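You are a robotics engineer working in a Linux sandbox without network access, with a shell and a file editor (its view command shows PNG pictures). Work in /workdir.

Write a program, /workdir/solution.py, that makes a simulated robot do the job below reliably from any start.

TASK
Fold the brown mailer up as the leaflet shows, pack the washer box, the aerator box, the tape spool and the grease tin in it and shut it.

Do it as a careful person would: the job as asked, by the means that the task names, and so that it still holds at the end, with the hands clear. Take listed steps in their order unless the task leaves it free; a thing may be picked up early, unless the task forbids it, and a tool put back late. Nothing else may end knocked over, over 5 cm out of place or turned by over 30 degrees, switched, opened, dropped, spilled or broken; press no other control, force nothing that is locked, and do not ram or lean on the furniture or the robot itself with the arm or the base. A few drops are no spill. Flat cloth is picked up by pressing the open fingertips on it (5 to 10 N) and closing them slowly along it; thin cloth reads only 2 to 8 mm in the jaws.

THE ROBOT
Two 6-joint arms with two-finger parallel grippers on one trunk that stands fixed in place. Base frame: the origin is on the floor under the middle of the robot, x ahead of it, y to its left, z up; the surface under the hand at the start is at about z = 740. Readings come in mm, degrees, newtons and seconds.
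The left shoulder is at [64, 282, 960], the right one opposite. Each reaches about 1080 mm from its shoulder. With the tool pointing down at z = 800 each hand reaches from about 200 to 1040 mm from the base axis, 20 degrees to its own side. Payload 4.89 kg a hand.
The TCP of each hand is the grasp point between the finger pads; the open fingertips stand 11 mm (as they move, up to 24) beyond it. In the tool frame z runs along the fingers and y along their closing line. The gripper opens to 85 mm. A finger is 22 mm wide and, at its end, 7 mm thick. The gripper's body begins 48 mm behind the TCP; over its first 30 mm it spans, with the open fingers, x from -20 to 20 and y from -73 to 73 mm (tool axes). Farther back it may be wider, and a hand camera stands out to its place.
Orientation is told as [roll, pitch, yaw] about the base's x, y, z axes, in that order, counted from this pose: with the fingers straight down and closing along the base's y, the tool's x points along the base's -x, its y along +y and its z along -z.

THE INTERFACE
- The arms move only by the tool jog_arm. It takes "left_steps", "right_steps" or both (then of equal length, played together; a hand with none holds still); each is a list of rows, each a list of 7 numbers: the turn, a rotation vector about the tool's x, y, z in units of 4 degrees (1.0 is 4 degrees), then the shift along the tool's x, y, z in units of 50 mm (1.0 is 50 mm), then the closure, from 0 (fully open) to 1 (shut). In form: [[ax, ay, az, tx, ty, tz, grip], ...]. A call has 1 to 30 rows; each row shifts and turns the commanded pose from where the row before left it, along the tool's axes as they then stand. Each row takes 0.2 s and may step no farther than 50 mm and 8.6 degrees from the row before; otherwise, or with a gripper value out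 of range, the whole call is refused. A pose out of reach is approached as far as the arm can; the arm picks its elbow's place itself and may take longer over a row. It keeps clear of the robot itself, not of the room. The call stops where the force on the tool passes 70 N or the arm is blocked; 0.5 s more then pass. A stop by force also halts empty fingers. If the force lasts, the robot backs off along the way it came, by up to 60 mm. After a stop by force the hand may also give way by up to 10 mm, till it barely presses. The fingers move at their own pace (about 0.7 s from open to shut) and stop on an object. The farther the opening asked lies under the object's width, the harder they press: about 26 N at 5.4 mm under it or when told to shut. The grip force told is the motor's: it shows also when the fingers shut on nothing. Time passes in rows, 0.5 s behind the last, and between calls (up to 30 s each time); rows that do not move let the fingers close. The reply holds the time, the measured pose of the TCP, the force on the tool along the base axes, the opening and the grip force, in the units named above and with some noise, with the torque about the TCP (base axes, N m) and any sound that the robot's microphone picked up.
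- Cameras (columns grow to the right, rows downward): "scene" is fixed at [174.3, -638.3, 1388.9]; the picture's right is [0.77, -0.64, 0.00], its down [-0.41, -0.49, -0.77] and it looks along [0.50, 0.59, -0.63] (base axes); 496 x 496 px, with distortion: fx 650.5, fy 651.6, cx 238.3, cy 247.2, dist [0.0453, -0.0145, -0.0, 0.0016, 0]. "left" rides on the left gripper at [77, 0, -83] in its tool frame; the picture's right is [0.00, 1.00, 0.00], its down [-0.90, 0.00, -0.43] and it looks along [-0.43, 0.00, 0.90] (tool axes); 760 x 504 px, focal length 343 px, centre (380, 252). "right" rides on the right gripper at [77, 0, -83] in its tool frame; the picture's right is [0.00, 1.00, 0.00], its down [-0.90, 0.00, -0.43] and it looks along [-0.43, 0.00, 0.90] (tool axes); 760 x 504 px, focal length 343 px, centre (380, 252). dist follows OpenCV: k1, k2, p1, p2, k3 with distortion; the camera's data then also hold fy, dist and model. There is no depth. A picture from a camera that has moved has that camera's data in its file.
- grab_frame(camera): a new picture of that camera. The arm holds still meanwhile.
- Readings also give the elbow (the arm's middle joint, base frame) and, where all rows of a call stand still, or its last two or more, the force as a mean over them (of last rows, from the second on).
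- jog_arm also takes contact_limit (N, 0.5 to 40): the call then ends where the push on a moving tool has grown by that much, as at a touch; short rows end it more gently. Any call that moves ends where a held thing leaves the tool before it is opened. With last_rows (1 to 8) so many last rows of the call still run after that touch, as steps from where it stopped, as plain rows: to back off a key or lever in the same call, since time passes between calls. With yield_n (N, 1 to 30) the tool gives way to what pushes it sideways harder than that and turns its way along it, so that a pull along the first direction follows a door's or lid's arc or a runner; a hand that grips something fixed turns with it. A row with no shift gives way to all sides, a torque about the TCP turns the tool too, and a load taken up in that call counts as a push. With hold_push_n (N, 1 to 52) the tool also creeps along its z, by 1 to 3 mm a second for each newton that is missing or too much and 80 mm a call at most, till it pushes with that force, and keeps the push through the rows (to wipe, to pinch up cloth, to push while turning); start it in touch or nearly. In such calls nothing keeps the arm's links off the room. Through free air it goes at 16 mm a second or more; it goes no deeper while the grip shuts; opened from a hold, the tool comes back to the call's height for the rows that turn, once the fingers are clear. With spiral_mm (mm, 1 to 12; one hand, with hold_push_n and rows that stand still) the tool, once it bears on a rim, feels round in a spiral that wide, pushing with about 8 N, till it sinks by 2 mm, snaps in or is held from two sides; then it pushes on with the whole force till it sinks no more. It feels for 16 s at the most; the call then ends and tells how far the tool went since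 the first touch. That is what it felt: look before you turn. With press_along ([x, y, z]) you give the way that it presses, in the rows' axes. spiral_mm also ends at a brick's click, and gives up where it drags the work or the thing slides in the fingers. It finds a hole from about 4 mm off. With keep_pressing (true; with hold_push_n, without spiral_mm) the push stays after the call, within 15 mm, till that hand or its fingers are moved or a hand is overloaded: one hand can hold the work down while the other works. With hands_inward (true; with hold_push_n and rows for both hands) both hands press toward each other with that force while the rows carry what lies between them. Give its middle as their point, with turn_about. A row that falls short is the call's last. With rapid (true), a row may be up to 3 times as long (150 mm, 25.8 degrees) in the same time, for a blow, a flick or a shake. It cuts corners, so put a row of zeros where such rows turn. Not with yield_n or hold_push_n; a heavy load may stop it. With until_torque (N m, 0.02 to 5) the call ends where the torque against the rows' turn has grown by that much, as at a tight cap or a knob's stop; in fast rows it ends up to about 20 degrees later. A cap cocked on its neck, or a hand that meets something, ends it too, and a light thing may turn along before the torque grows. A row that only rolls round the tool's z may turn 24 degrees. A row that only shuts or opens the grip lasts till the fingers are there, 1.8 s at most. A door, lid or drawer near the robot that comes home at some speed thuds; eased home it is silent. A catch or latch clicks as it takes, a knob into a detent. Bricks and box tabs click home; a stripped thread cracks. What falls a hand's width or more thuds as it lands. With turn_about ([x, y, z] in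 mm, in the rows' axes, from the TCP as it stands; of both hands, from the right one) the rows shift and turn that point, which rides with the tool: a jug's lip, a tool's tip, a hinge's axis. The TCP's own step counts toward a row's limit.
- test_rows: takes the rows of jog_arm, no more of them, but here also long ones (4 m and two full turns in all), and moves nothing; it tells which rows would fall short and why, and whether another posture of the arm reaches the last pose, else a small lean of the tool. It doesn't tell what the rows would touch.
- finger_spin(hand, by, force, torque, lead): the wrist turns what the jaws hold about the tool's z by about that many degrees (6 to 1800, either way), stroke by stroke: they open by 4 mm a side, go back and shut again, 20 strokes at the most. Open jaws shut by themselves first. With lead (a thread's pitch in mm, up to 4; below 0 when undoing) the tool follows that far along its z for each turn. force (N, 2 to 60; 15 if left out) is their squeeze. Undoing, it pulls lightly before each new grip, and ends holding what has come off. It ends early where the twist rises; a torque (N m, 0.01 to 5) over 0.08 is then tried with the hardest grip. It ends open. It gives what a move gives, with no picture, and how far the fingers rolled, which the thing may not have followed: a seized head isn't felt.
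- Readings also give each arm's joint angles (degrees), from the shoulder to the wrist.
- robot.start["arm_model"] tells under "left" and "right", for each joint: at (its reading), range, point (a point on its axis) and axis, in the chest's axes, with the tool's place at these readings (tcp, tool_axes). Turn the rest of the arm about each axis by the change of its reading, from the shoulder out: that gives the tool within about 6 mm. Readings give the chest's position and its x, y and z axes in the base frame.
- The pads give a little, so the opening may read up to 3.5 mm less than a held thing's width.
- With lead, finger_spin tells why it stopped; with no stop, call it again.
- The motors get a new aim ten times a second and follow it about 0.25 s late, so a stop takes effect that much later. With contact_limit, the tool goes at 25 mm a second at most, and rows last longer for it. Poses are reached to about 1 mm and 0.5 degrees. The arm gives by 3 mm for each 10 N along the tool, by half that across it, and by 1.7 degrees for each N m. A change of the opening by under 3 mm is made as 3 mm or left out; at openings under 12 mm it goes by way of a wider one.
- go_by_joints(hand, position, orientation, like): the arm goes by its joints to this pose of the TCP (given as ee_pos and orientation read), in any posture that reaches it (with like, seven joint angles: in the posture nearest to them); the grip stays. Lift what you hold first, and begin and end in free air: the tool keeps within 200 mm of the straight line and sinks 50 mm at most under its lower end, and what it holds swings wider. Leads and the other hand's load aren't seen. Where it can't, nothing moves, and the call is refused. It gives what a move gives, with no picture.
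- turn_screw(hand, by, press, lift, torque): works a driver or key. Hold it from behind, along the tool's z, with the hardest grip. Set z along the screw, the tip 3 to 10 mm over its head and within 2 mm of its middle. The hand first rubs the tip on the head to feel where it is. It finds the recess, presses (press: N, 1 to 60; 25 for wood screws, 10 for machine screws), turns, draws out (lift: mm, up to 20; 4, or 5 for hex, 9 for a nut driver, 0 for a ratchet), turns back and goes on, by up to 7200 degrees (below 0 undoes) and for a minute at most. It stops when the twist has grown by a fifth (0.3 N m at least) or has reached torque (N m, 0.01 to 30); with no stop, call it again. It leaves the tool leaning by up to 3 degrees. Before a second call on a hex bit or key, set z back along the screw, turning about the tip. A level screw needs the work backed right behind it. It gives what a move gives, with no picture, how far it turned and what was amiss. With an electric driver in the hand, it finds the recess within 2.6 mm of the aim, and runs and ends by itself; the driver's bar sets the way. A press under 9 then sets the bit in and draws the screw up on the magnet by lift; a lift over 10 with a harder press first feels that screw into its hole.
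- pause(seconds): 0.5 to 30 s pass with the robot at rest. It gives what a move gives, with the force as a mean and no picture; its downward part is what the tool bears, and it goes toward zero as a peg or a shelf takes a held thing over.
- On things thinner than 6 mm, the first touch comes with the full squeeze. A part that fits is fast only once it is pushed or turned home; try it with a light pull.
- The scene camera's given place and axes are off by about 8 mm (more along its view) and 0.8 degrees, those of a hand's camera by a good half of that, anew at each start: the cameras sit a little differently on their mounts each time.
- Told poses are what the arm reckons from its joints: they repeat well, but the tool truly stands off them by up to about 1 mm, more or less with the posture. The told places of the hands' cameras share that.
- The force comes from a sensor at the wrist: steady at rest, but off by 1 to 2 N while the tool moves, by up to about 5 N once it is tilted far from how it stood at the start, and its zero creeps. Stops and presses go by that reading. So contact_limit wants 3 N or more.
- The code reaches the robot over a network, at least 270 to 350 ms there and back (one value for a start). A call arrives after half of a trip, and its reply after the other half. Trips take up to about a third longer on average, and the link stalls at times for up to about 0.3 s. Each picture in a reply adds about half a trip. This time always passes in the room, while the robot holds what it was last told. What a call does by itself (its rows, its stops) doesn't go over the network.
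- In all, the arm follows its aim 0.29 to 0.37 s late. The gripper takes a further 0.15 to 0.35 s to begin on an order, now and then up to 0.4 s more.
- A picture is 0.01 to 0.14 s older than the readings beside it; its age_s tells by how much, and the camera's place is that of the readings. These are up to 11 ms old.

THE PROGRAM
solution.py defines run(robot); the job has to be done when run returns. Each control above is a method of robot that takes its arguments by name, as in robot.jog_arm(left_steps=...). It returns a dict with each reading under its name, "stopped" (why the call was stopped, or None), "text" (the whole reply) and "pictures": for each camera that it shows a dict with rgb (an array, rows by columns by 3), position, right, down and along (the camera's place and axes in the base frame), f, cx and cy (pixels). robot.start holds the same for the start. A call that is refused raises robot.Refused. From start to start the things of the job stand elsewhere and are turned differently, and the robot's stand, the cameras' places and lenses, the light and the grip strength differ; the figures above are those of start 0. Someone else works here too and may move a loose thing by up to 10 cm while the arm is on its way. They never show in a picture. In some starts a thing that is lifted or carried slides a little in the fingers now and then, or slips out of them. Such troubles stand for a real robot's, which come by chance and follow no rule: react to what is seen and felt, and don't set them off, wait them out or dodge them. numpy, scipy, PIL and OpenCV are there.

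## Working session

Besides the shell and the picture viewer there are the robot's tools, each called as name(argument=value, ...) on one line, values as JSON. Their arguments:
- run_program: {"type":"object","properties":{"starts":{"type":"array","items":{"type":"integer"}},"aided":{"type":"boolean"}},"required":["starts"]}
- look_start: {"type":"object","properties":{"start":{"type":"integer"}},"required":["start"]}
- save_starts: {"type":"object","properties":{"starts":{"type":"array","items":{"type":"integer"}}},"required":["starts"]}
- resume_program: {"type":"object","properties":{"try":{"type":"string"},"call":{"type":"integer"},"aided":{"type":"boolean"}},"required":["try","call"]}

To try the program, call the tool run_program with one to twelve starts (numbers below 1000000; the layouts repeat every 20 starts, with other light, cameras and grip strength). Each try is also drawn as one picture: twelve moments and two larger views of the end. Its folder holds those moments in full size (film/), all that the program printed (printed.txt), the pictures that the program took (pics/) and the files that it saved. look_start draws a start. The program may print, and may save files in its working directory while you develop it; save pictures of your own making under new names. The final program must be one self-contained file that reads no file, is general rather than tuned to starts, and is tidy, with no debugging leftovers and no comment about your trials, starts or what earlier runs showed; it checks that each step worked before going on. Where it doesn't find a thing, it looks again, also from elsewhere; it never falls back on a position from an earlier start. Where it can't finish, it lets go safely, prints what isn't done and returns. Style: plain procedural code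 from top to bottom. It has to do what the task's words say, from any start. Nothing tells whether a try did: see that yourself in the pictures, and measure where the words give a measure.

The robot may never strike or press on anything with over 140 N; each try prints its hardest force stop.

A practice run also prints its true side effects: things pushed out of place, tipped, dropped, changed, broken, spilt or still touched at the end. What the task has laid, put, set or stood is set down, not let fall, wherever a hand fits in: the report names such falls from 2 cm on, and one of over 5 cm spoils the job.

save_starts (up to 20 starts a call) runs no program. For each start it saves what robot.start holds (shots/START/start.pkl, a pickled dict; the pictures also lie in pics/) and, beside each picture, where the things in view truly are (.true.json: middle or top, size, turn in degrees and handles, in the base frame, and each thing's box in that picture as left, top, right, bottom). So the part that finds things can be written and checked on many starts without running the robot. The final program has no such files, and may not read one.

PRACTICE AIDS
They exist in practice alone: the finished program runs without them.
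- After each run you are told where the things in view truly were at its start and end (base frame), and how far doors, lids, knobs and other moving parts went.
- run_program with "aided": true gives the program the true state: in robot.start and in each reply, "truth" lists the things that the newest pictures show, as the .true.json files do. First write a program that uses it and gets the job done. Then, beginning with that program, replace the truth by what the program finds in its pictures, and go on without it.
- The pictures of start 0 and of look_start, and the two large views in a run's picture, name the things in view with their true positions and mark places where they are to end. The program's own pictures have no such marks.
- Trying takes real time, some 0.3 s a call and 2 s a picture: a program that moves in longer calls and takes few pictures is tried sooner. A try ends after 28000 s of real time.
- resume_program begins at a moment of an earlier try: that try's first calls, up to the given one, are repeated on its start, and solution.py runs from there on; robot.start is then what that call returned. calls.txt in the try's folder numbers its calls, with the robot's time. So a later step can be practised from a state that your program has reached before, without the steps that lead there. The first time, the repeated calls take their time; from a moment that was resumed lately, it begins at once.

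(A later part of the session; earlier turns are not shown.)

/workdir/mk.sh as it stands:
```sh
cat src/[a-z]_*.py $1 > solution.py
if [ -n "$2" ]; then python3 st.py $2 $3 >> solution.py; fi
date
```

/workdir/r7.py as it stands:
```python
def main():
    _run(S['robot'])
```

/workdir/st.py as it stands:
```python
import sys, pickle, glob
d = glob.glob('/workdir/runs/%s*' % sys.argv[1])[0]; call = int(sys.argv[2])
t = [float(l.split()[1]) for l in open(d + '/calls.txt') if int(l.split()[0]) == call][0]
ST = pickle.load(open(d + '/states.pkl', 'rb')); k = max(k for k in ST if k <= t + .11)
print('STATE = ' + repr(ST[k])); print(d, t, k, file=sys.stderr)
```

```bash
cd /workdir && cat src/e_pack.py src/f_shut.py src/g_main.py src/z_dev.py
```

```text
# ----------------------------------------------------------------- packing

def top_look(side):
    """Look down into the box, lay the work frame on it and stand by."""
    view = locate(side, ((0, 30, 270), tool(), 85), box_edges)
    stand_by(side)
    S['box'] = [placed(np.array(list(product((-120, 120), (-88, 88), [0]))), frame_pose())]
    return view


def in_box(view, name):
    floor = np.stack(np.meshgrid(np.arange(-76, 77, 2), np.arange(-52, 53, 2), [20]), axis=-1)[:, :, 0]
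    area = 4 * np.sum(sample(np.float32(tint_of(view, name)), project(view, placed(floor, frame_pose()))) > 0.42); mark('%s area %d' % (name, area))
    return area > 100


def lay_in_box(side, name, pitch):
    """Carry the held item in from the side and set it on its place, tipped a little so that the hand clears the wall."""
    length, (u, v) = ITEMS[name]['size'][0], ITEMS[name]['place']
    axes = turn([0, 1, 0], -15 * np.sign(side * u)) @ tool(pitch, -90)
    tip = np.array([side * u, v, 3 + 5 + GRASP_HEIGHT + length / 2 * sind(15)])
    here = aimed(HAND[side], side)
    above = (tip * [0.6, 1, 0] + [0, -25 * sind(pitch), 100], axes, here[2])
    gate = ((230, -15, 100), axes, here[2])
    move(side, work=[shifted(gate, [60, 0, -60]), gate, above], step=35); mark('over')
    if holding(side, length):
        move(side, work=[(tip + 25 * UP, axes, here[2])])
        move(side, work=[(tip, axes, here[2])], step=6, contact_limit=6); mark('down')
        grip(side, length + 5); mark('let go')
        move(side, work=[(*shifted(aimed(HAND[side], side), 18 * UP), 10), (above[0], axes, length + 5)])
    move(side, work=[(gate[0], axes, length + 5)]); mark('out')


def pack(name):
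    length, width, _ = ITEMS[name]['size']
    x, _, yaw = S['items'][name]
    askew = abs(wrap(yaw + 90, 180)) if length > width else 0
    if too_far(name) or x < 440 or askew > 50 or best_grasp(name, True)[2] < 6:
        set_aside(name)
    pitch = 20 if ITEMS[name]['place'][1] > 0 else 0
    held = pick_up(name, pitch, lengthwise=True)
    if not held:
        return False
    lay_in_box(held[0], name, pitch)
    if in_box(top_look(held[0]), name):
        del S['items'][name]
        return True
    search_item(name)
    return False


def pack_box():
    stand_by(-1)
    top_look(1)
    for name in ITEMS:
        attempt(pack, 'the %s is not in the box' % name, name, tries=7)
    view = top_look(1)
    for name in ITEMS:
        if not in_box(view, name):
            raise Trouble('the %s is not to be seen in the box' % name)

# ---------------------------------------------------------------- shutting

LID_HINGE = np.array([0.0, HALF_DEPTH, 64.5])
LID_LENGTH = 109.5


def on_lid(u, lid, tuck, along, out=0.0):
    """Point so far beyond the tuck crease (below 0: on the lid) and so far outside the card's middle."""
    crease = LID_HINGE + turn(OUT, lid) @ [u, 0, LID_LENGTH]
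    return crease + turn(OUT, lid + tuck * (along > 0)) @ [0, out, along]


def crease_tuck(side):
    def at(angle, width, back=0):
        return (on_lid(46 + back, 2, angle, 41), turn(OUT, 2 + angle) @ tool(90, 0, UP), width)

    move(side, work=[(at(0, 40, 120)[0], tool(45, 20), 40), at(0, 40, 100), at(0, 40), at(0, 16)]); mark('astride')
    grip(side, 0); mark('pinched')
    if not pinching(side):
        move(side, work=[at(0, 40), at(0, 40, 100)])
        return False
    move(side, work=[at(a, 0) for a in np.linspace(0, 114, 15)], rest=3); mark('over')
    move(side, work=[at(a, 0) for a in np.linspace(110, 70, 6)]); mark('back')
    grip(side, 24)
    move(side, work=[at(70, 24, 90)]); mark('free')
    return True


def fold_wing(side, askew):
    def at(angle):
        axes = tool(66, np.interp(angle, [0, 150], [22 - askew, -32]), UP)
        along, behind = np.array([cosd(angle), -sind(angle), 0]), np.array([sind(angle), cosd(angle), 0])
        corner = 9 * abs(behind @ axes[:, 0]) + 7 * abs(behind @ axes[:, 1])
        return ([77, HALF_DEPTH + np.interp(angle, [0, 60, 170], [-9, -9, 7]), 121] + 43 * along + (1.5 + corner) * behind, axes, 0)

    start = shifted(at(0), [0, 30, 0])
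    move(side, work=[shifted(start, [60, 0, 30]), start]); mark('ready')
    move(side, work=[at(a) for a in np.linspace(0, 164, 18)], rest=2); mark('over')
    wait(SET_TIME / 2)
    move(side, work=[at(a) for a in (145, 120, 95, 75)] + [shifted(at(75), [70, 0, 20]), (CLEAR[0], tool(30), 0)]); mark('free')
    view = look_at(side, SIDE_VIEW)
    move(side, work=[(CLEAR[0], tool(30), 0)])
    return not shows_card(view, side, (108, 116, 124), 60, (115, 128, 140))


def rim_hold(rise):
    """The holding hand's waypoint with its level fingers on top of the side wall."""
    return (np.array([-83.5, -5, 66 + 11 + rise]), tool(90, 180, UP), 0)


def astride_lid(lid, tuck, back=36, front=34):
    """Waypoint with one fingertip on the lid and the other on the tuck flap."""
    a, b = on_lid(0, lid, tuck, -back, 1.5), on_lid(0, lid, tuck, front, 1.5)
    across = unit(a - b)
    return ((a + b) / 2, np.column_stack([OUT, -across, np.cross(OUT, -across)]), np.linalg.norm(a - b))


def finger_on_lid(lid, lean, width, back=36, out=1.5):
    """Waypoint with the rear fingertip on the lid, the wrist leaning forward by lean."""
    axes = turn(OUT, lean) @ tool(camera=OUT)
    return (on_lid(0, lid, 0, -back, out) + axes[:, 1] * width / 2, axes, width)


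def tuck_lid(side):
    """Swing the lid down with the tuck flap bent under, until the flap is behind the front wall."""
    move(side, work=[shifted(finger_on_lid(0, -28, 84, 22, 9), [0, 35, 70]), finger_on_lid(0, -28, 84, 22, 9)]); mark('ready')
    move(side, work=[finger_on_lid(a, -28, 84, 22 + a / 2.2) for a in np.linspace(0, 30, 7)]); mark('30')
    move(side, work=[astride_lid(a, t) for a, t in zip(np.linspace(31, 42, 10), np.linspace(62, 119, 10))], rest=1); mark('42')
    move(side, work=[astride_lid(a, 119) for a in np.linspace(45, 58, 5)], rest=1); mark('58')
    move(side, work=[astride_lid(a, 119) for a in np.linspace(60, 69, 4)], rest=1); mark('66')
    move(side, work=[finger_on_lid(70, lean, width) for lean, width in zip(np.linspace(30, 5, 6), np.linspace(44, 66, 6))], rest=1); mark('67')
    move(side, hold=[shifted(rim_hold(4), 0 * OUT), shifted(rim_hold(15), -50 * OUT)])


def press_lid(side):
    """Press the lid home till its crease has set; gives whether it then lies flat, as the other hand sees it from the side."""
    travel(side, finger_on_lid(73, 0, 66))
    move(side, work=[finger_on_lid(a, 0, 66) for a in np.linspace(77, 95, 6)], rest=1); mark('home')
    wait(SET_TIME)
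    move(side, work=[(*shifted(finger_on_lid(90, 0, 66), 15 * UP), 4), shifted(finger_on_lid(90, 0, 66), 100 * UP)]); mark('free')
    stand_by(side)
    view = look(HAND[-side]); mark('looked')
    return shows_card(view, side, 40, (-40, -20, 30), 64) and not shows_card(view, side, 78, (-46, -40, -34), 79)


def front_hold(rise, width, ahead=0):
    return (np.array([-14, -HALF_DEPTH - ahead, 38 + rise]), tool(8, 180, -OUT), width)


def steady_box(side):
    move(side, hold=[shifted(front_hold(70, 30, 30), -90 * OUT), front_hold(60, 30, 20), front_hold(36, 30), front_hold(0, 30), front_hold(0, 16)])
    grip(-side, 0)
    if pinching(-side):
        move(side, hold=[front_hold(PRESS, 0)]); mark('steady')
        return True
    unsteady_box(side)
    top_look(side)
    return False


def unsteady_box(side):
    move(side, hold=[front_hold(0, 0)])
    grip(-side, 20)
    move(side, hold=[front_hold(36, 20), front_hold(60, 20, 25), shifted(front_hold(110, 20, 25), -190 * OUT)]); mark('left')


def swivel_box(side, by):
    """Turn the box about its middle with the holding hand, so that its far side swings away from the robot."""
    tip, axes, width = front_hold(0.5, 0)
    move(side, hold=[(turn(UP, a) @ tip, turn(UP, a) @ axes, width) for a in np.linspace(0, by, 8)])
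    S['axes'] = S['axes'] @ turn(UP, side * by)
    move(side, hold=[front_hold(PRESS, 0)]); mark('swivelled')


def shut_box():
    move(work=[CLEAR])
    attempt(steady_box, 'the box could not be steadied', 1)
    attempt(fold_wing, 'the right wing is not folded in', 1, 0)
    unsteady_box(1)
    attempt(steady_box, 'the box could not be steadied', -1)
    swivel_box(-1, 24)
    attempt(crease_tuck, 'the tuck flap is not creased', -1)
    attempt(fold_wing, 'the left wing is not folded in', -1, 18)
    move(1, hold=[shifted(rim_hold(45), -70 * OUT), rim_hold(12), (*rim_hold(-3), 4)]); mark('rim')
    unsteady_box(-1)
    tuck_lid(1)
    attempt(press_lid, 'the lid does not stay shut', 1)
    stand_by(-1)

# ----------------------------------------------------------------- the job

def let_go():
    """Set down what the hands hold, open them and draw them back."""
    for side, hand in HAND.items():
        S['aim'][hand] = (*measured(hand), S['aim'][hand][2])
        if S['reply'][hand + '_finger_force'] > 5 and S['reply'][hand + '_opening'] > 15:
            here = aimed(hand, side)
            move(side, work=[shifted(here, -here[0][2] * UP)], step=6, contact_limit=6)
        grip(side, min(85, S['reply'][hand + '_opening'] + 18))
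        here = aimed(hand, side)
        move(side, work=[shifted(here, -90 * here[1][:, 2])], step=20)
        stand_by(side)


def run(robot):
    begin(robot)
    to_do = ['fold the mailer', 'pack the items', 'shut the mailer']
    try:
        place_blank(survey())
        for stage in (fold_box, pack_box, shut_box):
            stage()
            to_do.pop(0)
        print('The mailer is folded, packed and shut.')
    except (Trouble, robot.Refused) as trouble:
        print('Stopped: %s. Not done: %s.' % (trouble, ', '.join(to_do)))
        let_go()

import sys
TR = {}; LAST = {}
def note():
    for t in S['reply'].get('truth', []): TR[t['name']] = t
    return [t['name'] for t in S['reply'].get('truth', [])]
def ang(n): note(); return TR['brown mailer ' + n]['now']
def look(hand):
    r = S['robot'].grab_frame(camera=hand); S['reply'].update(truth=r.get('truth', [])); note()
    return view_from(hand, r['pictures'][hand])
def true_frame():
    note(); m = TR['brown mailer']; set_frame(m['centre'][0], m['centre'][1], m['yaw'])
def mark(tag, blank=None, item=None, **kw):
    if tag in QUIET or tag.startswith('saw') and sys._getframe(2).f_code.co_name == 'find_blank': return
    if item or blank is not None:
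        note(); t = TR.get(item or 'brown mailer'); p = S['items'][item] if item else blank
        e = [p[0] - t['centre'][0], p[1] - t['centre'][1], wrap(p[2] - t['yaw'], 180 if item else 360) * (not item or 'box' in item)] if t else [0] * 3
        return print('%5.1f %s %s (%.0f %.0f %.0f) err %.0f %.0f %.1f' % (S['reply']['time'], tag, (item or '')[:4], *p, *e))
    seen = note(); r = S['reply']; m = TR['brown mailer']
    s = '%5.1f %-8s' % (r['time'], tag)
    for h in ('left', 'right'):
        F = S['axes'].T @ np.array(r[h + '_ft_force']); e = np.linalg.norm(measured(h)[0] - S['aim'][h][0])
        if np.linalg.norm(F) > 2 or e > 3: s += ' %sF[%.0f %.0f %.0f]e%.0f' % (h[0], *F, e)
    s += ' ' + ' '.join(''.join(w[0] for w in n.split()[2:]).upper() + '=%d' % round(TR[n]['now']) for n in sorted(seen) if 'now' in TR[n] and abs(TR[n]['now'] - LAST.get(n, 0)) >= 1.5 and LAST.update({n: TR[n]['now']}) is None)
    p = S['axes'].T @ (np.array(m['centre']) - S['origin'])
    s += ' | %.0f %.0f y%.1f t%.0f' % (p[0], p[1], wrap(m['yaw'] - np.degrees(np.arctan2(S['axes'][1, 0], S['axes'][0, 0]))), m['tilt'])
    if r.get('stopped'): s += ' STOP ' + r['stopped'][:60]
    for l in r['text'].split('\n'):
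        if l and l.split(':')[0] not in KNOWN and 'joints allow' not in l and not l.startswith('stop'): s += ' NOTE ' + l[:150]
    if type(S['robot']).__module__ == 'sim':
        s += '  // ' + S['robot'].contacts() + ' // ' + S['robot'].arms.report()
        S['robot'].shot(tag, **{**VIEW, **kw})
    print(s)
KNOWN = ['time', 'chest position', 'chest axes'] + [h + '_' + k for h in HAND.values() for k in ('ee_pos', 'orientation', 'ft_force', 'ft_torque', 'opening', 'finger_force', 'joint angles', 'elbow', 'mean force', 'still pressing with')]
QUIET = []; VIEW = {}; ARMS = False

STATES = {}
_move, _grip = move, grip
def remember(): STATES[round(S['reply']['time'], 1)] = ({h: (a[0].tolist(), a[1].tolist(), a[2]) for h, a in S['aim'].items()}, S['origin'].tolist(), S['axes'].tolist(), {k: v.tolist() for k, v in S['mounts'].items()}, {k: v.tolist() for k, v in S['items'].items()}, S.get('edge'))
def move(*a, **k): 
    r = _move(*a, **k); remember()
    if not r and 'contact_limit' not in k: print('%5.1f MOVE ENDED' % S['reply']['time'], S['reply']['stopped'], [l[:260] for l in S['reply']['text'].split('\n') if 'reach' in l])
    return r
def grip(*a, **k): r = _grip(*a, **k); remember(); return r
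def recall(state):
    S['aim'] = {h: (np.array(a[0]), np.array(a[1]), a[2]) for h, a in state[0].items()}; S['origin'] = np.array(state[1]); S['axes'] = np.array(state[2])
    S['mounts'] = {k: np.array(v) for k, v in state[3].items()}; S['items'] = {k: np.array(v) for k, v in state[4].items()}; S['edge'] = state[5]
def snap(c, tag=''):
    r = S['robot'].grab_frame(camera=c); S['reply'].update(truth=r['truth']); mark('snap ' + tag)
_run = run
def run(robot):
    import pickle
    begin(robot); note()
    try: main()
    except Trouble as t: print('TROUBLE', t)
    finally: pickle.dump(STATES, open('states.pkl', 'wb'))
import builtins
def print(*a):
    with open('log.txt', 'a') as f: builtins.print(*a, file=f)
    if a and str(a[0]).startswith(('TROUBLE', 'Stopped', 'The mailer')): builtins.print(*a)
```

```bash
cd /workdir && sh mk.sh r7.py && python3 -c "import ast;ast.parse(open('solution.py').read())" && ls runs | tail -5
```

```text
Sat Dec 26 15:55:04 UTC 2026
034_start46
035_start42
036_start42
037_start33
037_start46
```

run_program(starts=[66,72,77,60,67,69,70,75], aided=true)

```text
start 66: the program ran to its end; ended at 918 s after 369 calls; force stops 2, the hardest at 70 N; side effects: none; picture: runs/038_start66/film.png
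truly, at the start (base frame, mm): brown mailer middle [542.0, 30.0, 741.0], turned 125.0 degrees; washer box middle [525.0, 336.0, 749.0], turned 104.0 degrees; brown mailer inside top [539.0, 27.0, 743.0], turned 125.0 degrees; aerator box middle [424.0, -352.0, 749.0], turned -123.0 degrees; tape spool middle [399.0, 278.0, 748.0], turned -19.0 degrees; grease tin middle [591.0, -259.0, 748.0], turned -134.0 degrees; brown mailer right front ear middle [550.0, 169.0, 741.0], turned to -0.0 degrees (shut 90.0, open 0.0); brown mailer left back ear middle [534.0, -110.0, 741.0], turned to 0.0 degrees (shut 90.0, open 0.0); brown mailer left inner wall middle [650.0, -126.0, 741.0], turned to 0.0 degrees (shut 90.0, open 0.0); brown mailer left wall top middle [630.0, -98.0, 741.0], turned to 0.0 degrees (shut 90.0, open 0.0); brown mailer front wall middle [614.0, 80.0, 741.0], turned to 0.0 degrees (shut 90.0, open 0.0); brown mailer left lid wing middle [456.0, -152.0, 741.0], turned to 0.0 degrees (shut 90.0, open 0.0); brown mailer right outer wall middle [474.0, 128.0, 741.0], turned to -0.0 degrees (shut 90.0, open 0.0); brown mailer right wall top middle [454.0, 157.0, 741.0], turned to 0.0 degrees (shut 90.0, open 0.0); brown mailer left outer wall middle [610.0, -69.0, 741.0], turned to -0.0 degrees (shut 90.0, open 0.0); brown mailer right inner wall middle [434.0, 185.0, 741.0], turned to 0.0 degrees (shut 90.0, open 0.0)
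truly, at the end (base frame, mm): brown mailer middle [482.0, 14.0, 741.0], turned -114.0 degrees; tape spool middle [451.0, -12.0, 751.0], turned -42.0 degrees; grease tin middle [479.0, 61.0, 751.0], turned -158.0 degrees; brown mailer left lid wing middle [513.0, 84.0, 828.0], turned to 92.6 degrees (shut 90.0, open 0.0); brown mailer left wall top middle [516.0, 92.0, 804.0], turned to 92.9 degrees (shut 90.0, open 0.0); brown mailer left outer wall middle [518.0, 95.0, 773.0], turned to 89.6 degrees (shut 90.0, open 0.0); brown mailer left inner wall middle [515.0, 89.0, 773.0], turned to 86.5 degrees (shut 90.0, open 0.0); brown mailer right lid wing middle [452.0, -55.0, 828.0], turned to 93.0 degrees (shut 90.0, open 0.0); brown mailer tuck flap middle [443.0, 32.0, 865.0], turned to 85.1 degrees (shut 90.0, open 0.0); brown mailer right wall top middle [448.0, -64.0, 804.0], turned to 92.2 degrees (shut 90.0, open 0.0); brown mailer right outer wall middle [446.0, -67.0, 773.0], turned to 89.6 degrees (shut 90.0, open 0.0); brown mailer lid middle [498.0, 8.0, 844.0], turned to 43.1 degrees (shut 90.0, open 0.0)
truly, parts that move: brown mailer right front ear turns from 90 (shut) to 0 (open) degrees: -0 at the start, -0 to 145.5 on the way, 89.5 at the end; brown mailer left back ear turns from 90 (shut) to 0 (open) degrees: 0 at the start, -27.8 to 148.7 on the way, 89.5 at the end; brown mailer left inner wall turns from 90 (shut) to 0 (open) degrees: 0 at the start, 0 to 109 on the way, 86.5 at the end; brown mailer left wall top turns from 90 (shut) to 0 (open) degrees: 0 at the start, 0 to 99.5 on the way, 92.9 at the end; brown mailer front wall turns from 90 (shut) to 0 (open) degrees: 0 at the start, -3.6 to 129.8 on the way, 90.9 at the end; brown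 mailer left lid wing turns from 90 (shut) to 0 (open) degrees: 0 at the start, -0.1 to 160.1 on the way, 92.6 at the end; brown mailer right outer wall turns from 90 (shut) to 0 (open) degrees: -0 at the start, -0 to 90.4 on the way, 89.6 at the end; brown mailer right wall top turns from 90 (shut) to 0 (open) degrees: 0 at the start, 0 to 99.3 on the way, 92.2 at the end
Stopped: the lid does not stay shut. Not done: shut the mailer.

start 72: the program ran to its end; ended at 772 s after 325 calls; force stops 0; side effects: none; picture: runs/038_start72/film.png
truly, at the start (base frame, mm): brown mailer middle [504.0, 53.0, 741.0], turned -102.0 degrees; washer box middle [623.0, 362.0, 749.0], turned -78.0 degrees; brown mailer inside top [508.0, 52.0, 743.0], turned -102.0 degrees; aerator box middle [555.0, -181.0, 749.0], turned -151.0 degrees; tape spool middle [444.0, 403.0, 748.0], turned -138.0 degrees; grease tin middle [673.0, -170.0, 748.0], turned -132.0 degrees; brown mailer right inner wall middle [464.0, -132.0, 741.0], turned to 0.0 degrees (shut 90.0, open 0.0); brown mailer right wall top middle [472.0, -98.0, 741.0], turned to 0.0 degrees (shut 90.0, open 0.0); brown mailer right back ear middle [566.0, -72.0, 741.0], turned to 0.0 degrees (shut 90.0, open 0.0); brown mailer right outer wall middle [479.0, -64.0, 741.0], turned to -0.0 degrees (shut 90.0, open 0.0); brown mailer right lid wing middle [654.0, -81.0, 741.0], turned to 0.0 degrees (shut 90.0, open 0.0); brown mailer right front ear middle [396.0, -36.0, 741.0], turned to -0.0 degrees (shut 90.0, open 0.0); brown mailer left inner wall middle [544.0, 238.0, 741.0], turned to 0.0 degrees (shut 90.0, open 0.0); brown mailer back wall middle [590.0, 35.0, 741.0], turned to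 -0.0 degrees (shut 90.0, open 0.0); brown mailer left wall top middle [537.0, 205.0, 741.0], turned to 0.0 degrees (shut 90.0, open 0.0); brown mailer lid middle [675.0, 17.0, 741.0], turned to -0.0 degrees (shut 90.0, open 0.0)
truly, at the end (base frame, mm): brown mailer middle [465.0, 24.0, 741.0], turned -115.0 degrees; washer box middle [503.0, 46.0, 752.0], turned -117.0 degrees; aerator box middle [466.0, -21.0, 752.0], turned -111.0 degrees; tape spool middle [425.0, -2.0, 751.0], turned -166.0 degrees; grease tin middle [463.0, 69.0, 751.0], turned -154.0 degrees; brown mailer left lid wing middle [512.0, 84.0, 850.0], turned to 94.8 degrees (shut 90.0, open 0.0); brown mailer left wall top middle [501.0, 101.0, 804.0], turned to 92.3 degrees (shut 90.0, open 0.0); brown mailer left outer wall middle [503.0, 104.0, 773.0], turned to 89.6 degrees (shut 90.0, open 0.0); brown mailer right lid wing middle [447.0, -52.0, 850.0], turned to 94.3 degrees (shut 90.0, open 0.0); brown mailer tuck flap middle [460.0, 26.0, 902.0], turned to 85.2 degrees (shut 90.0, open 0.0); brown mailer right wall top middle [428.0, -53.0, 804.0], turned to 91.9 degrees (shut 90.0, open 0.0); brown mailer lid middle [500.0, 7.0, 857.0], turned to 17.4 degrees (shut 90.0, open 0.0); brown mailer right outer wall middle [426.0, -56.0, 773.0], turned to 89.6 degrees (shut 90.0, open 0.0); brown mailer right inner wall middle [430.0, -50.0, 773.0], turned to 87.4 degrees (shut 90.0, open 0.0); brown mailer front wall middle [414.0, 48.0, 773.0], turned to 90.0 degrees (shut 90.0, open 0.0)
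truly, parts that move: brown mailer right inner wall turns from 90 (shut) to 0 (open) degrees: 0 at the start, 0 to 109.5 on the way, 87.4 at the end; brown mailer right wall top turns from 90 (shut) to 0 (open) degrees: 0 at the start, 0 to 98.8 on the way, 91.9 at the end; brown mailer right back ear turns from 90 (shut) to 0 (open) degrees: 0 at the start, -23 to 149.2 on the way, 89.5 at the end; brown mailer right outer wall turns from 90 (shut) to 0 (open) degrees: -0 at the start, -0 to 90.4 on the way, 89.6 at the end; brown mailer right lid wing turns from 90 (shut) to 0 (open) degrees: 0 at the start, 0 to 161.6 on the way, 94.3 at the end; brown mailer right front ear turns from 90 (shut) to 0 (open) degrees: -0 at the start, -0 to 145.4 on the way, 89.5 at the end; brown mailer left inner wall turns from 90 (shut) to 0 (open) degrees: 0 at the start, 0 to 107.9 on the way, 87 at the end; brown mailer back wall turns from 90 (shut) to 0 (open) degrees: -0 at the start, -0 to 146.1 on the way, 90.4 at the end
Stopped: row 1 steps farther than a row can; nothing moved. Not done: shut the mailer.

start 77: the program ran to its end; ended at 931 s after 366 calls; force stops 1, the hardest at 74 N; side effects: none; picture: runs/038_start77/film.png
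truly, at the start (base frame, mm): brown mailer middle [554.0, -9.0, 741.0], turned 160.0 degrees; washer box middle [394.0, 188.0, 749.0], turned 180.0 degrees; brown mailer inside top [553.0, -13.0, 743.0], turned 160.0 degrees; aerator box middle [660.0, -338.0, 749.0], turned 22.0 degrees; tape spool middle [616.0, 231.0, 748.0], turned 29.0 degrees; grease tin middle [489.0, -368.0, 748.0], turned -82.0 degrees; brown mailer right front ear middle [481.0, 110.0, 741.0], turned to -0.0 degrees (shut 90.0, open 0.0); brown mailer front wall middle [584.0, 74.0, 741.0], turned to 0.0 degrees (shut 90.0, open 0.0); brown mailer left lid wing middle [588.0, -207.0, 741.0], turned to 0.0 degrees (shut 90.0, open 0.0); brown mailer right outer wall middle [441.0, 32.0, 741.0], turned to -0.0 degrees (shut 90.0, open 0.0); brown mailer right wall top middle [409.0, 44.0, 741.0], turned to 0.0 degrees (shut 90.0, open 0.0); brown mailer right inner wall middle [377.0, 56.0, 741.0], turned to 0.0 degrees (shut 90.0, open 0.0); brown mailer left front ear middle [687.0, 35.0, 741.0], turned to -0.0 degrees (shut 90.0, open 0.0); brown mailer left back ear middle [628.0, -128.0, 741.0], turned to 0.0 degrees (shut 90.0, open 0.0); brown mailer tuck flap middle [466.0, -250.0, 741.0], turned to -0.0 degrees (shut 90.0, open 0.0); brown mailer lid middle [494.0, -173.0, 741.0], turned to -0.0 degrees (shut 90.0, open 0.0)
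truly, at the end (base frame, mm): brown mailer middle [476.0, 15.0, 741.0], turned -113.0 degrees; brown mailer left wall top middle [510.0, 93.0, 804.0], turned to 92.7 degrees (shut 90.0, open 0.0); brown mailer left lid wing middle [503.0, 86.0, 795.0], turned to 93.2 degrees (shut 90.0, open 0.0); brown mailer left outer wall middle [511.0, 96.0, 773.0], turned to 89.6 degrees (shut 90.0, open 0.0); brown mailer right wall top middle [443.0, -64.0, 805.0], turned to 89.5 degrees (shut 90.0, open 0.0); brown mailer right lid wing middle [443.0, -53.0, 795.0], turned to 94.3 degrees (shut 90.0, open 0.0); brown mailer right outer wall middle [441.0, -67.0, 773.0], turned to 89.6 degrees (shut 90.0, open 0.0); brown mailer tuck flap middle [428.0, 35.0, 802.0], turned to 100.6 degrees (shut 90.0, open 0.0); brown mailer lid middle [478.0, 14.0, 817.0], turned to 76.0 degrees (shut 90.0, open 0.0)
truly, parts that move: brown mailer right front ear turns from 90 (shut) to 0 (open) degrees: -0 at the start, -0 to 142.2 on the way, 89.5 at the end; brown mailer front wall turns from 90 (shut) to 0 (open) degrees: 0 at the start, -3.5 to 133.9 on the way, 89.8 at the end; brown mailer left lid wing turns from 90 (shut) to 0 (open) degrees: 0 at the start, -0.1 to 160.6 on the way, 93.2 at the end; brown mailer right outer wall turns from 90 (shut) to 0 (open) degrees: -0 at the start, -0 to 90.4 on the way, 89.6 at the end; brown mailer right wall top turns from 90 (shut) to 0 (open) degrees: 0 at the start, 0 to 99.3 on the way, 89.5 at the end; brown mailer right inner wall turns from 90 (shut) to 0 (open) degrees: 0 at the start, 0 to 109.5 on the way, 89.1 at the end; brown mailer left front ear turns from 90 (shut) to 0 (open) degrees: -0 at the start, -0 to 150.4 on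 the way, 89.5 at the end; brown mailer left back ear turns from 90 (shut) to 0 (open) degrees: 0 at the start, -27.7 to 147.9 on the way, 89.5 at the end
Stopped: the lid does not stay shut. Not done: shut the mailer.

start 60: the program ran to its end; ended at 819 s after 332 calls; force stops 0; side effects: none; picture: runs/038_start60/film.png
truly, at the start (base frame, mm): brown mailer middle [657.0, 6.0, 741.0], turned -167.0 degrees; washer box middle [642.0, 329.0, 749.0], turned 54.0 degrees; brown mailer inside top [658.0, 2.0, 743.0], turned -167.0 degrees; aerator box middle [528.0, -268.0, 749.0], turned 67.0 degrees; tape spool middle [737.0, 389.0, 748.0], turned -20.0 degrees; grease tin middle [540.0, -180.0, 748.0], turned -142.0 degrees; brown mailer tuck flap middle [713.0, -245.0, 741.0], turned to -0.0 degrees (shut 90.0, open 0.0); brown mailer lid middle [695.0, -165.0, 741.0], turned to -0.0 degrees (shut 90.0, open 0.0); brown mailer right lid wing middle [597.0, -187.0, 741.0], turned to 0.0 degrees (shut 90.0, open 0.0); brown mailer left lid wing middle [793.0, -143.0, 741.0], turned to 0.0 degrees (shut 90.0, open 0.0); brown mailer back wall middle [676.0, -80.0, 741.0], turned to -0.0 degrees (shut 90.0, open 0.0); brown mailer right back ear middle [568.0, -103.0, 741.0], turned to 0.0 degrees (shut 90.0, open 0.0); brown mailer left back ear middle [783.0, -55.0, 741.0], turned to 0.0 degrees (shut 90.0, open 0.0); brown mailer front wall middle [638.0, 91.0, 741.0], turned to 0.0 degrees (shut 90.0, open 0.0); brown mailer right front ear middle [531.0, 67.0, 741.0], turned to -0.0 degrees (shut 90.0, open 0.0); brown mailer right outer wall middle [540.0, -20.0, 741.0], turned to -0.0 degrees (shut 90.0, open 0.0)
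truly, at the end (base frame, mm): brown mailer right wall top middle [526.0, -75.0, 804.0], turned to 91.4 degrees (shut 90.0, open 0.0); brown mailer left wall top middle [596.0, 80.0, 804.0], turned to 92.5 degrees (shut 90.0, open 0.0); brown mailer right outer wall middle [525.0, -78.0, 773.0], turned to 89.6 degrees (shut 90.0, open 0.0); brown mailer right inner wall middle [528.0, -72.0, 773.0], turned to 87.9 degrees (shut 90.0, open 0.0); brown mailer right lid wing middle [531.0, -67.0, 779.0], turned to 93.2 degrees (shut 90.0, open 0.0); brown mailer left outer wall middle [597.0, 83.0, 773.0], turned to 89.6 degrees (shut 90.0, open 0.0); brown mailer left lid wing middle [593.0, 71.0, 779.0], turned to 93.7 degrees (shut 90.0, open 0.0)
truly, parts that move: brown mailer tuck flap turns from 90 (shut) to 0 (open) degrees: -0 at the start, -0.8 to 119.1 on the way, 88.3 at the end; brown mailer lid turns from 90 (shut) to 0 (open) degrees: -0 at the start, -4.6 to 91.4 on the way, 91.3 at the end; brown mailer right lid wing turns from 90 (shut) to 0 (open) degrees: 0 at the start, 0 to 160 on the way, 93.2 at the end; brown mailer left lid wing turns from 90 (shut) to 0 (open) degrees: 0 at the start, -0.2 to 161 on the way, 93.7 at the end; brown mailer back wall turns from 90 (shut) to 0 (open) degrees: -0 at the start, -0 to 148.3 on the way, 91.1 at the end; brown mailer right back ear turns from 90 (shut) to 0 (open) degrees: 0 at the start, -27.9 to 150 on the way, 89.5 at the end; brown mailer left back ear turns from 90 (shut) to 0 (open) degrees: 0 at the start, -27.9 to 145.8 on the way, 89.5 at the end; brown mailer front wall turns from 90 (shut) to 0 (open) degrees: 0 at the start, -3.5 to 132.9 on the way, 89.3 at the end
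The mailer is folded, packed and shut.

start 67: the program ran to its end; ended at 926 s after 365 calls; force stops 0; side effects: none; picture: runs/038_start67/film.png
truly, at the start (base frame, mm): brown mailer middle [738.0, 195.0, 741.0], turned 45.0 degrees; washer box middle [648.0, 547.0, 749.0], turned 127.0 degrees; brown mailer inside top [735.0, 198.0, 743.0], turned 45.0 degrees; aerator box middle [798.0, -259.0, 749.0], turned 28.0 degrees; tape spool middle [878.0, 454.0, 748.0], turned 77.0 degrees; grease tin middle [690.0, -76.0, 748.0], turned -41.0 degrees; brown mailer tuck flap middle [555.0, 376.0, 741.0], turned to -0.0 degrees (shut 90.0, open 0.0); brown mailer right lid wing middle [684.0, 390.0, 741.0], turned to 0.0 degrees (shut 90.0, open 0.0); brown mailer lid middle [614.0, 318.0, 741.0], turned to -0.0 degrees (shut 90.0, open 0.0); brown mailer left inner wall middle [605.0, 61.0, 741.0], turned to 0.0 degrees (shut 90.0, open 0.0); brown mailer left lid wing middle [543.0, 247.0, 741.0], turned to 0.0 degrees (shut 90.0, open 0.0); brown mailer right back ear middle [753.0, 335.0, 741.0], turned to 0.0 degrees (shut 90.0, open 0.0); brown mailer left wall top middle [629.0, 85.0, 741.0], turned to 0.0 degrees (shut 90.0, open 0.0); brown mailer back wall middle [675.0, 257.0, 741.0], turned to -0.0 degrees (shut 90.0, open 0.0); brown mailer left front ear middle [722.0, 56.0, 741.0], turned to -0.0 degrees (shut 90.0, open 0.0); brown mailer left outer wall middle [653.0, 110.0, 741.0], turned to -0.0 degrees (shut 90.0, open 0.0)
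truly, at the end (base frame, mm): brown mailer left lid wing middle [570.0, 85.0, 825.0], turned to 90.6 degrees (shut 90.0, open 0.0); brown mailer left wall top middle [574.0, 92.0, 804.0], turned to 91.1 degrees (shut 90.0, open 0.0); brown mailer right lid wing middle [507.0, -54.0, 825.0], turned to 95.2 degrees (shut 90.0, open 0.0); brown mailer left outer wall middle [576.0, 95.0, 773.0], turned to 89.6 degrees (shut 90.0, open 0.0); brown mailer right wall top middle [504.0, -63.0, 805.0], turned to 89.5 degrees (shut 90.0, open 0.0); brown mailer tuck flap middle [498.0, 33.0, 860.0], turned to 86.5 degrees (shut 90.0, open 0.0); brown mailer right outer wall middle [503.0, -66.0, 773.0], turned to 89.6 degrees (shut 90.0, open 0.0); brown mailer lid middle [553.0, 8.0, 842.0], turned to 45.9 degrees (shut 90.0, open 0.0); brown mailer front wall middle [488.0, 38.0, 773.0], turned to 89.6 degrees (shut 90.0, open 0.0)
truly, parts that move: brown mailer tuck flap turns from 90 (shut) to 0 (open) degrees: -0 at the start, -1 to 147.2 on the way, 86.5 at the end; brown mailer right lid wing turns from 90 (shut) to 0 (open) degrees: 0 at the start, 0 to 163.2 on the way, 95.2 at the end; brown mailer lid turns from 90 (shut) to 0 (open) degrees: -0 at the start, -3.6 to 75.8 on the way, 45.9 at the end; brown mailer left inner wall turns from 90 (shut) to 0 (open) degrees: 0 at the start, 0 to 109 on the way, 88.3 at the end; brown mailer left lid wing turns from 90 (shut) to 0 (open) degrees: 0 at the start, -0.3 to 156.5 on the way, 90.6 at the end; brown mailer right back ear turns from 90 (shut) to 0 (open) degrees: 0 at the start, -24 to 149.5 on the way, 89.5 at the end; brown mailer left wall top turns from 90 (shut) to 0 (open) degrees: 0 at the start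, 0 to 99.5 on the way, 91.1 at the end; brown mailer back wall turns from 90 (shut) to 0 (open) degrees: -0 at the start, -0 to 146.5 on the way, 91.1 at the end
Stopped: the lid does not stay shut. Not done: shut the mailer.

start 69: the program ran to its end; ended at 861 s after 345 calls; force stops 0; side effects: none; picture: runs/038_start69/film.png
truly, at the start (base frame, mm): brown mailer middle [591.0, -40.0, 741.0], turned 137.0 degrees; washer box middle [819.0, 291.0, 749.0], turned 125.0 degrees; brown mailer inside top [589.0, -43.0, 743.0], turned 137.0 degrees; aerator box middle [606.0, -364.0, 749.0], turned 170.0 degrees; tape spool middle [612.0, 286.0, 748.0], turned 177.0 degrees; grease tin middle [786.0, -233.0, 748.0], turned -93.0 degrees; brown mailer right front ear middle [570.0, 98.0, 741.0], turned to -0.0 degrees (shut 90.0, open 0.0); brown mailer right inner wall middle [453.0, 89.0, 741.0], turned to 0.0 degrees (shut 90.0, open 0.0); brown mailer right wall top middle [478.0, 65.0, 741.0], turned to 0.0 degrees (shut 90.0, open 0.0); brown mailer right outer wall middle [503.0, 42.0, 741.0], turned to -0.0 degrees (shut 90.0, open 0.0); brown mailer front wall middle [651.0, 24.0, 741.0], turned to 0.0 degrees (shut 90.0, open 0.0); brown mailer left lid wing middle [546.0, -236.0, 741.0], turned to 0.0 degrees (shut 90.0, open 0.0); brown mailer lid middle [472.0, -168.0, 741.0], turned to -0.0 degrees (shut 90.0, open 0.0); brown mailer left back ear middle [613.0, -178.0, 741.0], turned to 0.0 degrees (shut 90.0, open 0.0); brown mailer back wall middle [531.0, -105.0, 741.0], turned to -0.0 degrees (shut 90.0, open 0.0); brown mailer right back ear middle [452.0, -29.0, 741.0], turned to 0.0 degrees (shut 90.0, open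 0.0)
truly, at the end (base frame, mm): brown mailer left wall top middle [536.0, 78.0, 804.0], turned to 93.1 degrees (shut 90.0, open 0.0); brown mailer right wall top middle [462.0, -75.0, 804.0], turned to 92.7 degrees (shut 90.0, open 0.0); brown mailer left outer wall middle [538.0, 81.0, 773.0], turned to 89.6 degrees (shut 90.0, open 0.0); brown mailer left inner wall middle [535.0, 75.0, 773.0], turned to 86.3 degrees (shut 90.0, open 0.0); brown mailer right outer wall middle [461.0, -78.0, 773.0], turned to 89.6 degrees (shut 90.0, open 0.0); brown mailer left lid wing middle [533.0, 69.0, 779.0], turned to 95.3 degrees (shut 90.0, open 0.0); brown mailer right inner wall middle [464.0, -72.0, 773.0], turned to 86.7 degrees (shut 90.0, open 0.0); brown mailer right lid wing middle [468.0, -66.0, 779.0], turned to 95.4 degrees (shut 90.0, open 0.0)
truly, parts that move: brown mailer right front ear turns from 90 (shut) to 0 (open) degrees: -0 at the start, -0 to 145.4 on the way, 89.5 at the end; brown mailer right inner wall turns from 90 (shut) to 0 (open) degrees: 0 at the start, 0 to 109.2 on the way, 86.7 at the end; brown mailer right wall top turns from 90 (shut) to 0 (open) degrees: 0 at the start, 0 to 99.6 on the way, 92.7 at the end; brown mailer right outer wall turns from 90 (shut) to 0 (open) degrees: -0 at the start, -0 to 90.4 on the way, 89.6 at the end; brown mailer front wall turns from 90 (shut) to 0 (open) degrees: 0 at the start, -3.6 to 128.9 on the way, 89.3 at the end; brown mailer left lid wing turns from 90 (shut) to 0 (open) degrees: 0 at the start, 0 to 164.5 on the way, 95.3 at the end; brown mailer lid turns from 90 (shut) to 0 (open) degrees: -0 at the start, -0.8 to 91.3 on the way, 91.3 at the end; brown mailer left back ear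 turns from 90 (shut) to 0 (open) degrees: 0 at the start, -27.9 to 146.7 on the way, 89.5 at the end
The mailer is folded, packed and shut.

start 70: the program ran to its end; ended at 800 s after 334 calls; force stops 0; side effects: none; picture: runs/038_start70/film.png
truly, at the start (base frame, mm): brown mailer middle [620.0, 70.0, 741.0], turned -144.0 degrees; washer box middle [549.0, 328.0, 749.0], turned -30.0 degrees; brown mailer inside top [623.0, 67.0, 743.0], turned -144.0 degrees; aerator box middle [718.0, -254.0, 749.0], turned 150.0 degrees; tape spool middle [629.0, 294.0, 748.0], turned -91.0 degrees; grease tin middle [626.0, -455.0, 748.0], turned -115.0 degrees; brown mailer right lid wing middle [643.0, -130.0, 741.0], turned to 0.0 degrees (shut 90.0, open 0.0); brown mailer right back ear middle [583.0, -64.0, 741.0], turned to 0.0 degrees (shut 90.0, open 0.0); brown mailer right inner wall middle [468.0, -41.0, 741.0], turned to 0.0 degrees (shut 90.0, open 0.0); brown mailer right wall top middle [495.0, -21.0, 741.0], turned to 0.0 degrees (shut 90.0, open 0.0); brown mailer right outer wall middle [523.0, 0.0, 741.0], turned to -0.0 degrees (shut 90.0, open 0.0); brown mailer lid middle [723.0, -70.0, 741.0], turned to -0.0 degrees (shut 90.0, open 0.0); brown mailer back wall middle [672.0, -1.0, 741.0], turned to -0.0 degrees (shut 90.0, open 0.0); brown mailer tuck flap middle [772.0, -137.0, 741.0], turned to -0.0 degrees (shut 90.0, open 0.0); brown mailer left front ear middle [658.0, 205.0, 741.0], turned to -0.0 degrees (shut 90.0, open 0.0); brown mailer right front ear middle [480.0, 76.0, 741.0], turned to -0.0 degrees (shut 90.0, open 0.0)
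truly, at the end (base frame, mm): brown mailer left wall top middle [538.0, 85.0, 804.0], turned to 93.3 degrees (shut 90.0, open 0.0); brown mailer right wall top middle [465.0, -69.0, 805.0], turned to 90.2 degrees (shut 90.0, open 0.0); brown mailer left outer wall middle [539.0, 88.0, 773.0], turned to 89.6 degrees (shut 90.0, open 0.0); brown mailer left lid wing middle [534.0, 76.0, 779.0], turned to 94.7 degrees (shut 90.0, open 0.0); brown mailer right outer wall middle [464.0, -72.0, 773.0], turned to 89.6 degrees (shut 90.0, open 0.0); brown mailer right inner wall middle [467.0, -66.0, 774.0], turned to 89.1 degrees (shut 90.0, open 0.0); brown mailer right lid wing middle [470.0, -61.0, 779.0], turned to 94.0 degrees (shut 90.0, open 0.0)
truly, parts that move: brown mailer right lid wing turns from 90 (shut) to 0 (open) degrees: 0 at the start, 0 to 161 on the way, 94 at the end; brown mailer right back ear turns from 90 (shut) to 0 (open) degrees: 0 at the start, -24.8 to 146.9 on the way, 89.5 at the end; brown mailer right inner wall turns from 90 (shut) to 0 (open) degrees: 0 at the start, 0 to 108.8 on the way, 89.1 at the end; brown mailer right wall top turns from 90 (shut) to 0 (open) degrees: 0 at the start, 0 to 98.8 on the way, 90.2 at the end; brown mailer right outer wall turns from 90 (shut) to 0 (open) degrees: -0 at the start, -0 to 90.4 on the way, 89.6 at the end; brown mailer lid turns from 90 (shut) to 0 (open) degrees: -0 at the start, -3.6 to 91.3 on the way, 91.2 at the end; brown mailer back wall turns from 90 (shut) to 0 (open) degrees: -0 at the start, -0 to 146.8 on the way, 91.2 at the end; brown mailer tuck flap turns from 90 (shut) to 0 (open) degrees: -0 at the start, -0.3 to 129.6 on the way, 88.4 at the end
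The mailer is folded, packed and shut.

start 75: the program ran to its end; ended at 840 s after 333 calls; force stops 0; side effects: none; picture: runs/038_start75/film.png
truly, at the start (base frame, mm): brown mailer middle [716.0, -15.0, 741.0], turned -144.0 degrees; washer box middle [744.0, 321.0, 749.0], turned -25.0 degrees; brown mailer inside top [719.0, -18.0, 743.0], turned -144.0 degrees; aerator box middle [531.0, -376.0, 749.0], turned -100.0 degrees; tape spool middle [486.0, 167.0, 748.0], turned 0.0 degrees; grease tin middle [547.0, -254.0, 748.0], turned -137.0 degrees; brown mailer front wall middle [665.0, 57.0, 741.0], turned to 0.0 degrees (shut 90.0, open 0.0); brown mailer left front ear middle [755.0, 120.0, 741.0], turned to -0.0 degrees (shut 90.0, open 0.0); brown mailer right front ear middle [577.0, -8.0, 741.0], turned to -0.0 degrees (shut 90.0, open 0.0); brown mailer left outer wall middle [814.0, 55.0, 741.0], turned to -0.0 degrees (shut 90.0, open 0.0); brown mailer left wall top middle [842.0, 76.0, 741.0], turned to 0.0 degrees (shut 90.0, open 0.0); brown mailer right outer wall middle [619.0, -84.0, 741.0], turned to -0.0 degrees (shut 90.0, open 0.0); brown mailer right lid wing middle [737.0, -215.0, 741.0], turned to 0.0 degrees (shut 90.0, open 0.0); brown mailer left inner wall middle [870.0, 96.0, 741.0], turned to 0.0 degrees (shut 90.0, open 0.0); brown mailer right wall top middle [591.0, -105.0, 741.0], turned to 0.0 degrees (shut 90.0, open 0.0); brown mailer right back ear middle [677.0, -149.0, 741.0], turned to 0.0 degrees (shut 90.0, open 0.0)
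truly, at the end (base frame, mm): brown mailer left wall top middle [549.0, 81.0, 804.0], turned to 93.3 degrees (shut 90.0, open 0.0); brown mailer right wall top middle [480.0, -74.0, 804.0], turned to 92.6 degrees (shut 90.0, open 0.0); brown mailer left outer wall middle [551.0, 84.0, 773.0], turned to 89.6 degrees (shut 90.0, open 0.0); brown mailer right outer wall middle [478.0, -77.0, 773.0], turned to 89.6 degrees (shut 90.0, open 0.0); brown mailer left lid wing middle [546.0, 71.0, 779.0], turned to 94.9 degrees (shut 90.0, open 0.0); brown mailer right inner wall middle [481.0, -71.0, 773.0], turned to 86.7 degrees (shut 90.0, open 0.0); brown mailer right lid wing middle [485.0, -66.0, 779.0], turned to 94.7 degrees (shut 90.0, open 0.0)
truly, parts that move: brown mailer front wall turns from 90 (shut) to 0 (open) degrees: 0 at the start, -3.3 to 129.8 on the way, 89.3 at the end; brown mailer left front ear turns from 90 (shut) to 0 (open) degrees: -0 at the start, -0 to 153.8 on the way, 89.5 at the end; brown mailer right front ear turns from 90 (shut) to 0 (open) degrees: -0 at the start, -0 to 147.5 on the way, 89.5 at the end; brown mailer left outer wall turns from 90 (shut) to 0 (open) degrees: -0 at the start, -0.1 to 90.4 on the way, 89.6 at the end; brown mailer left wall top turns from 90 (shut) to 0 (open) degrees: 0 at the start, 0 to 99.5 on the way, 93.3 at the end; brown mailer right outer wall turns from 90 (shut) to 0 (open) degrees: -0 at the start, -0 to 90.4 on the way, 89.6 at the end; brown mailer right lid wing turns from 90 (shut) to 0 (open) degrees: 0 at the start, 0 to 162 on the way, 94.7 at the end; brown mailer left inner wall turns from 90 (shut) to 0 (open) degrees: 0 at the start, 0 to 109.1 on the way, 86 at the end
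The mailer is folded, packed and shut.
```

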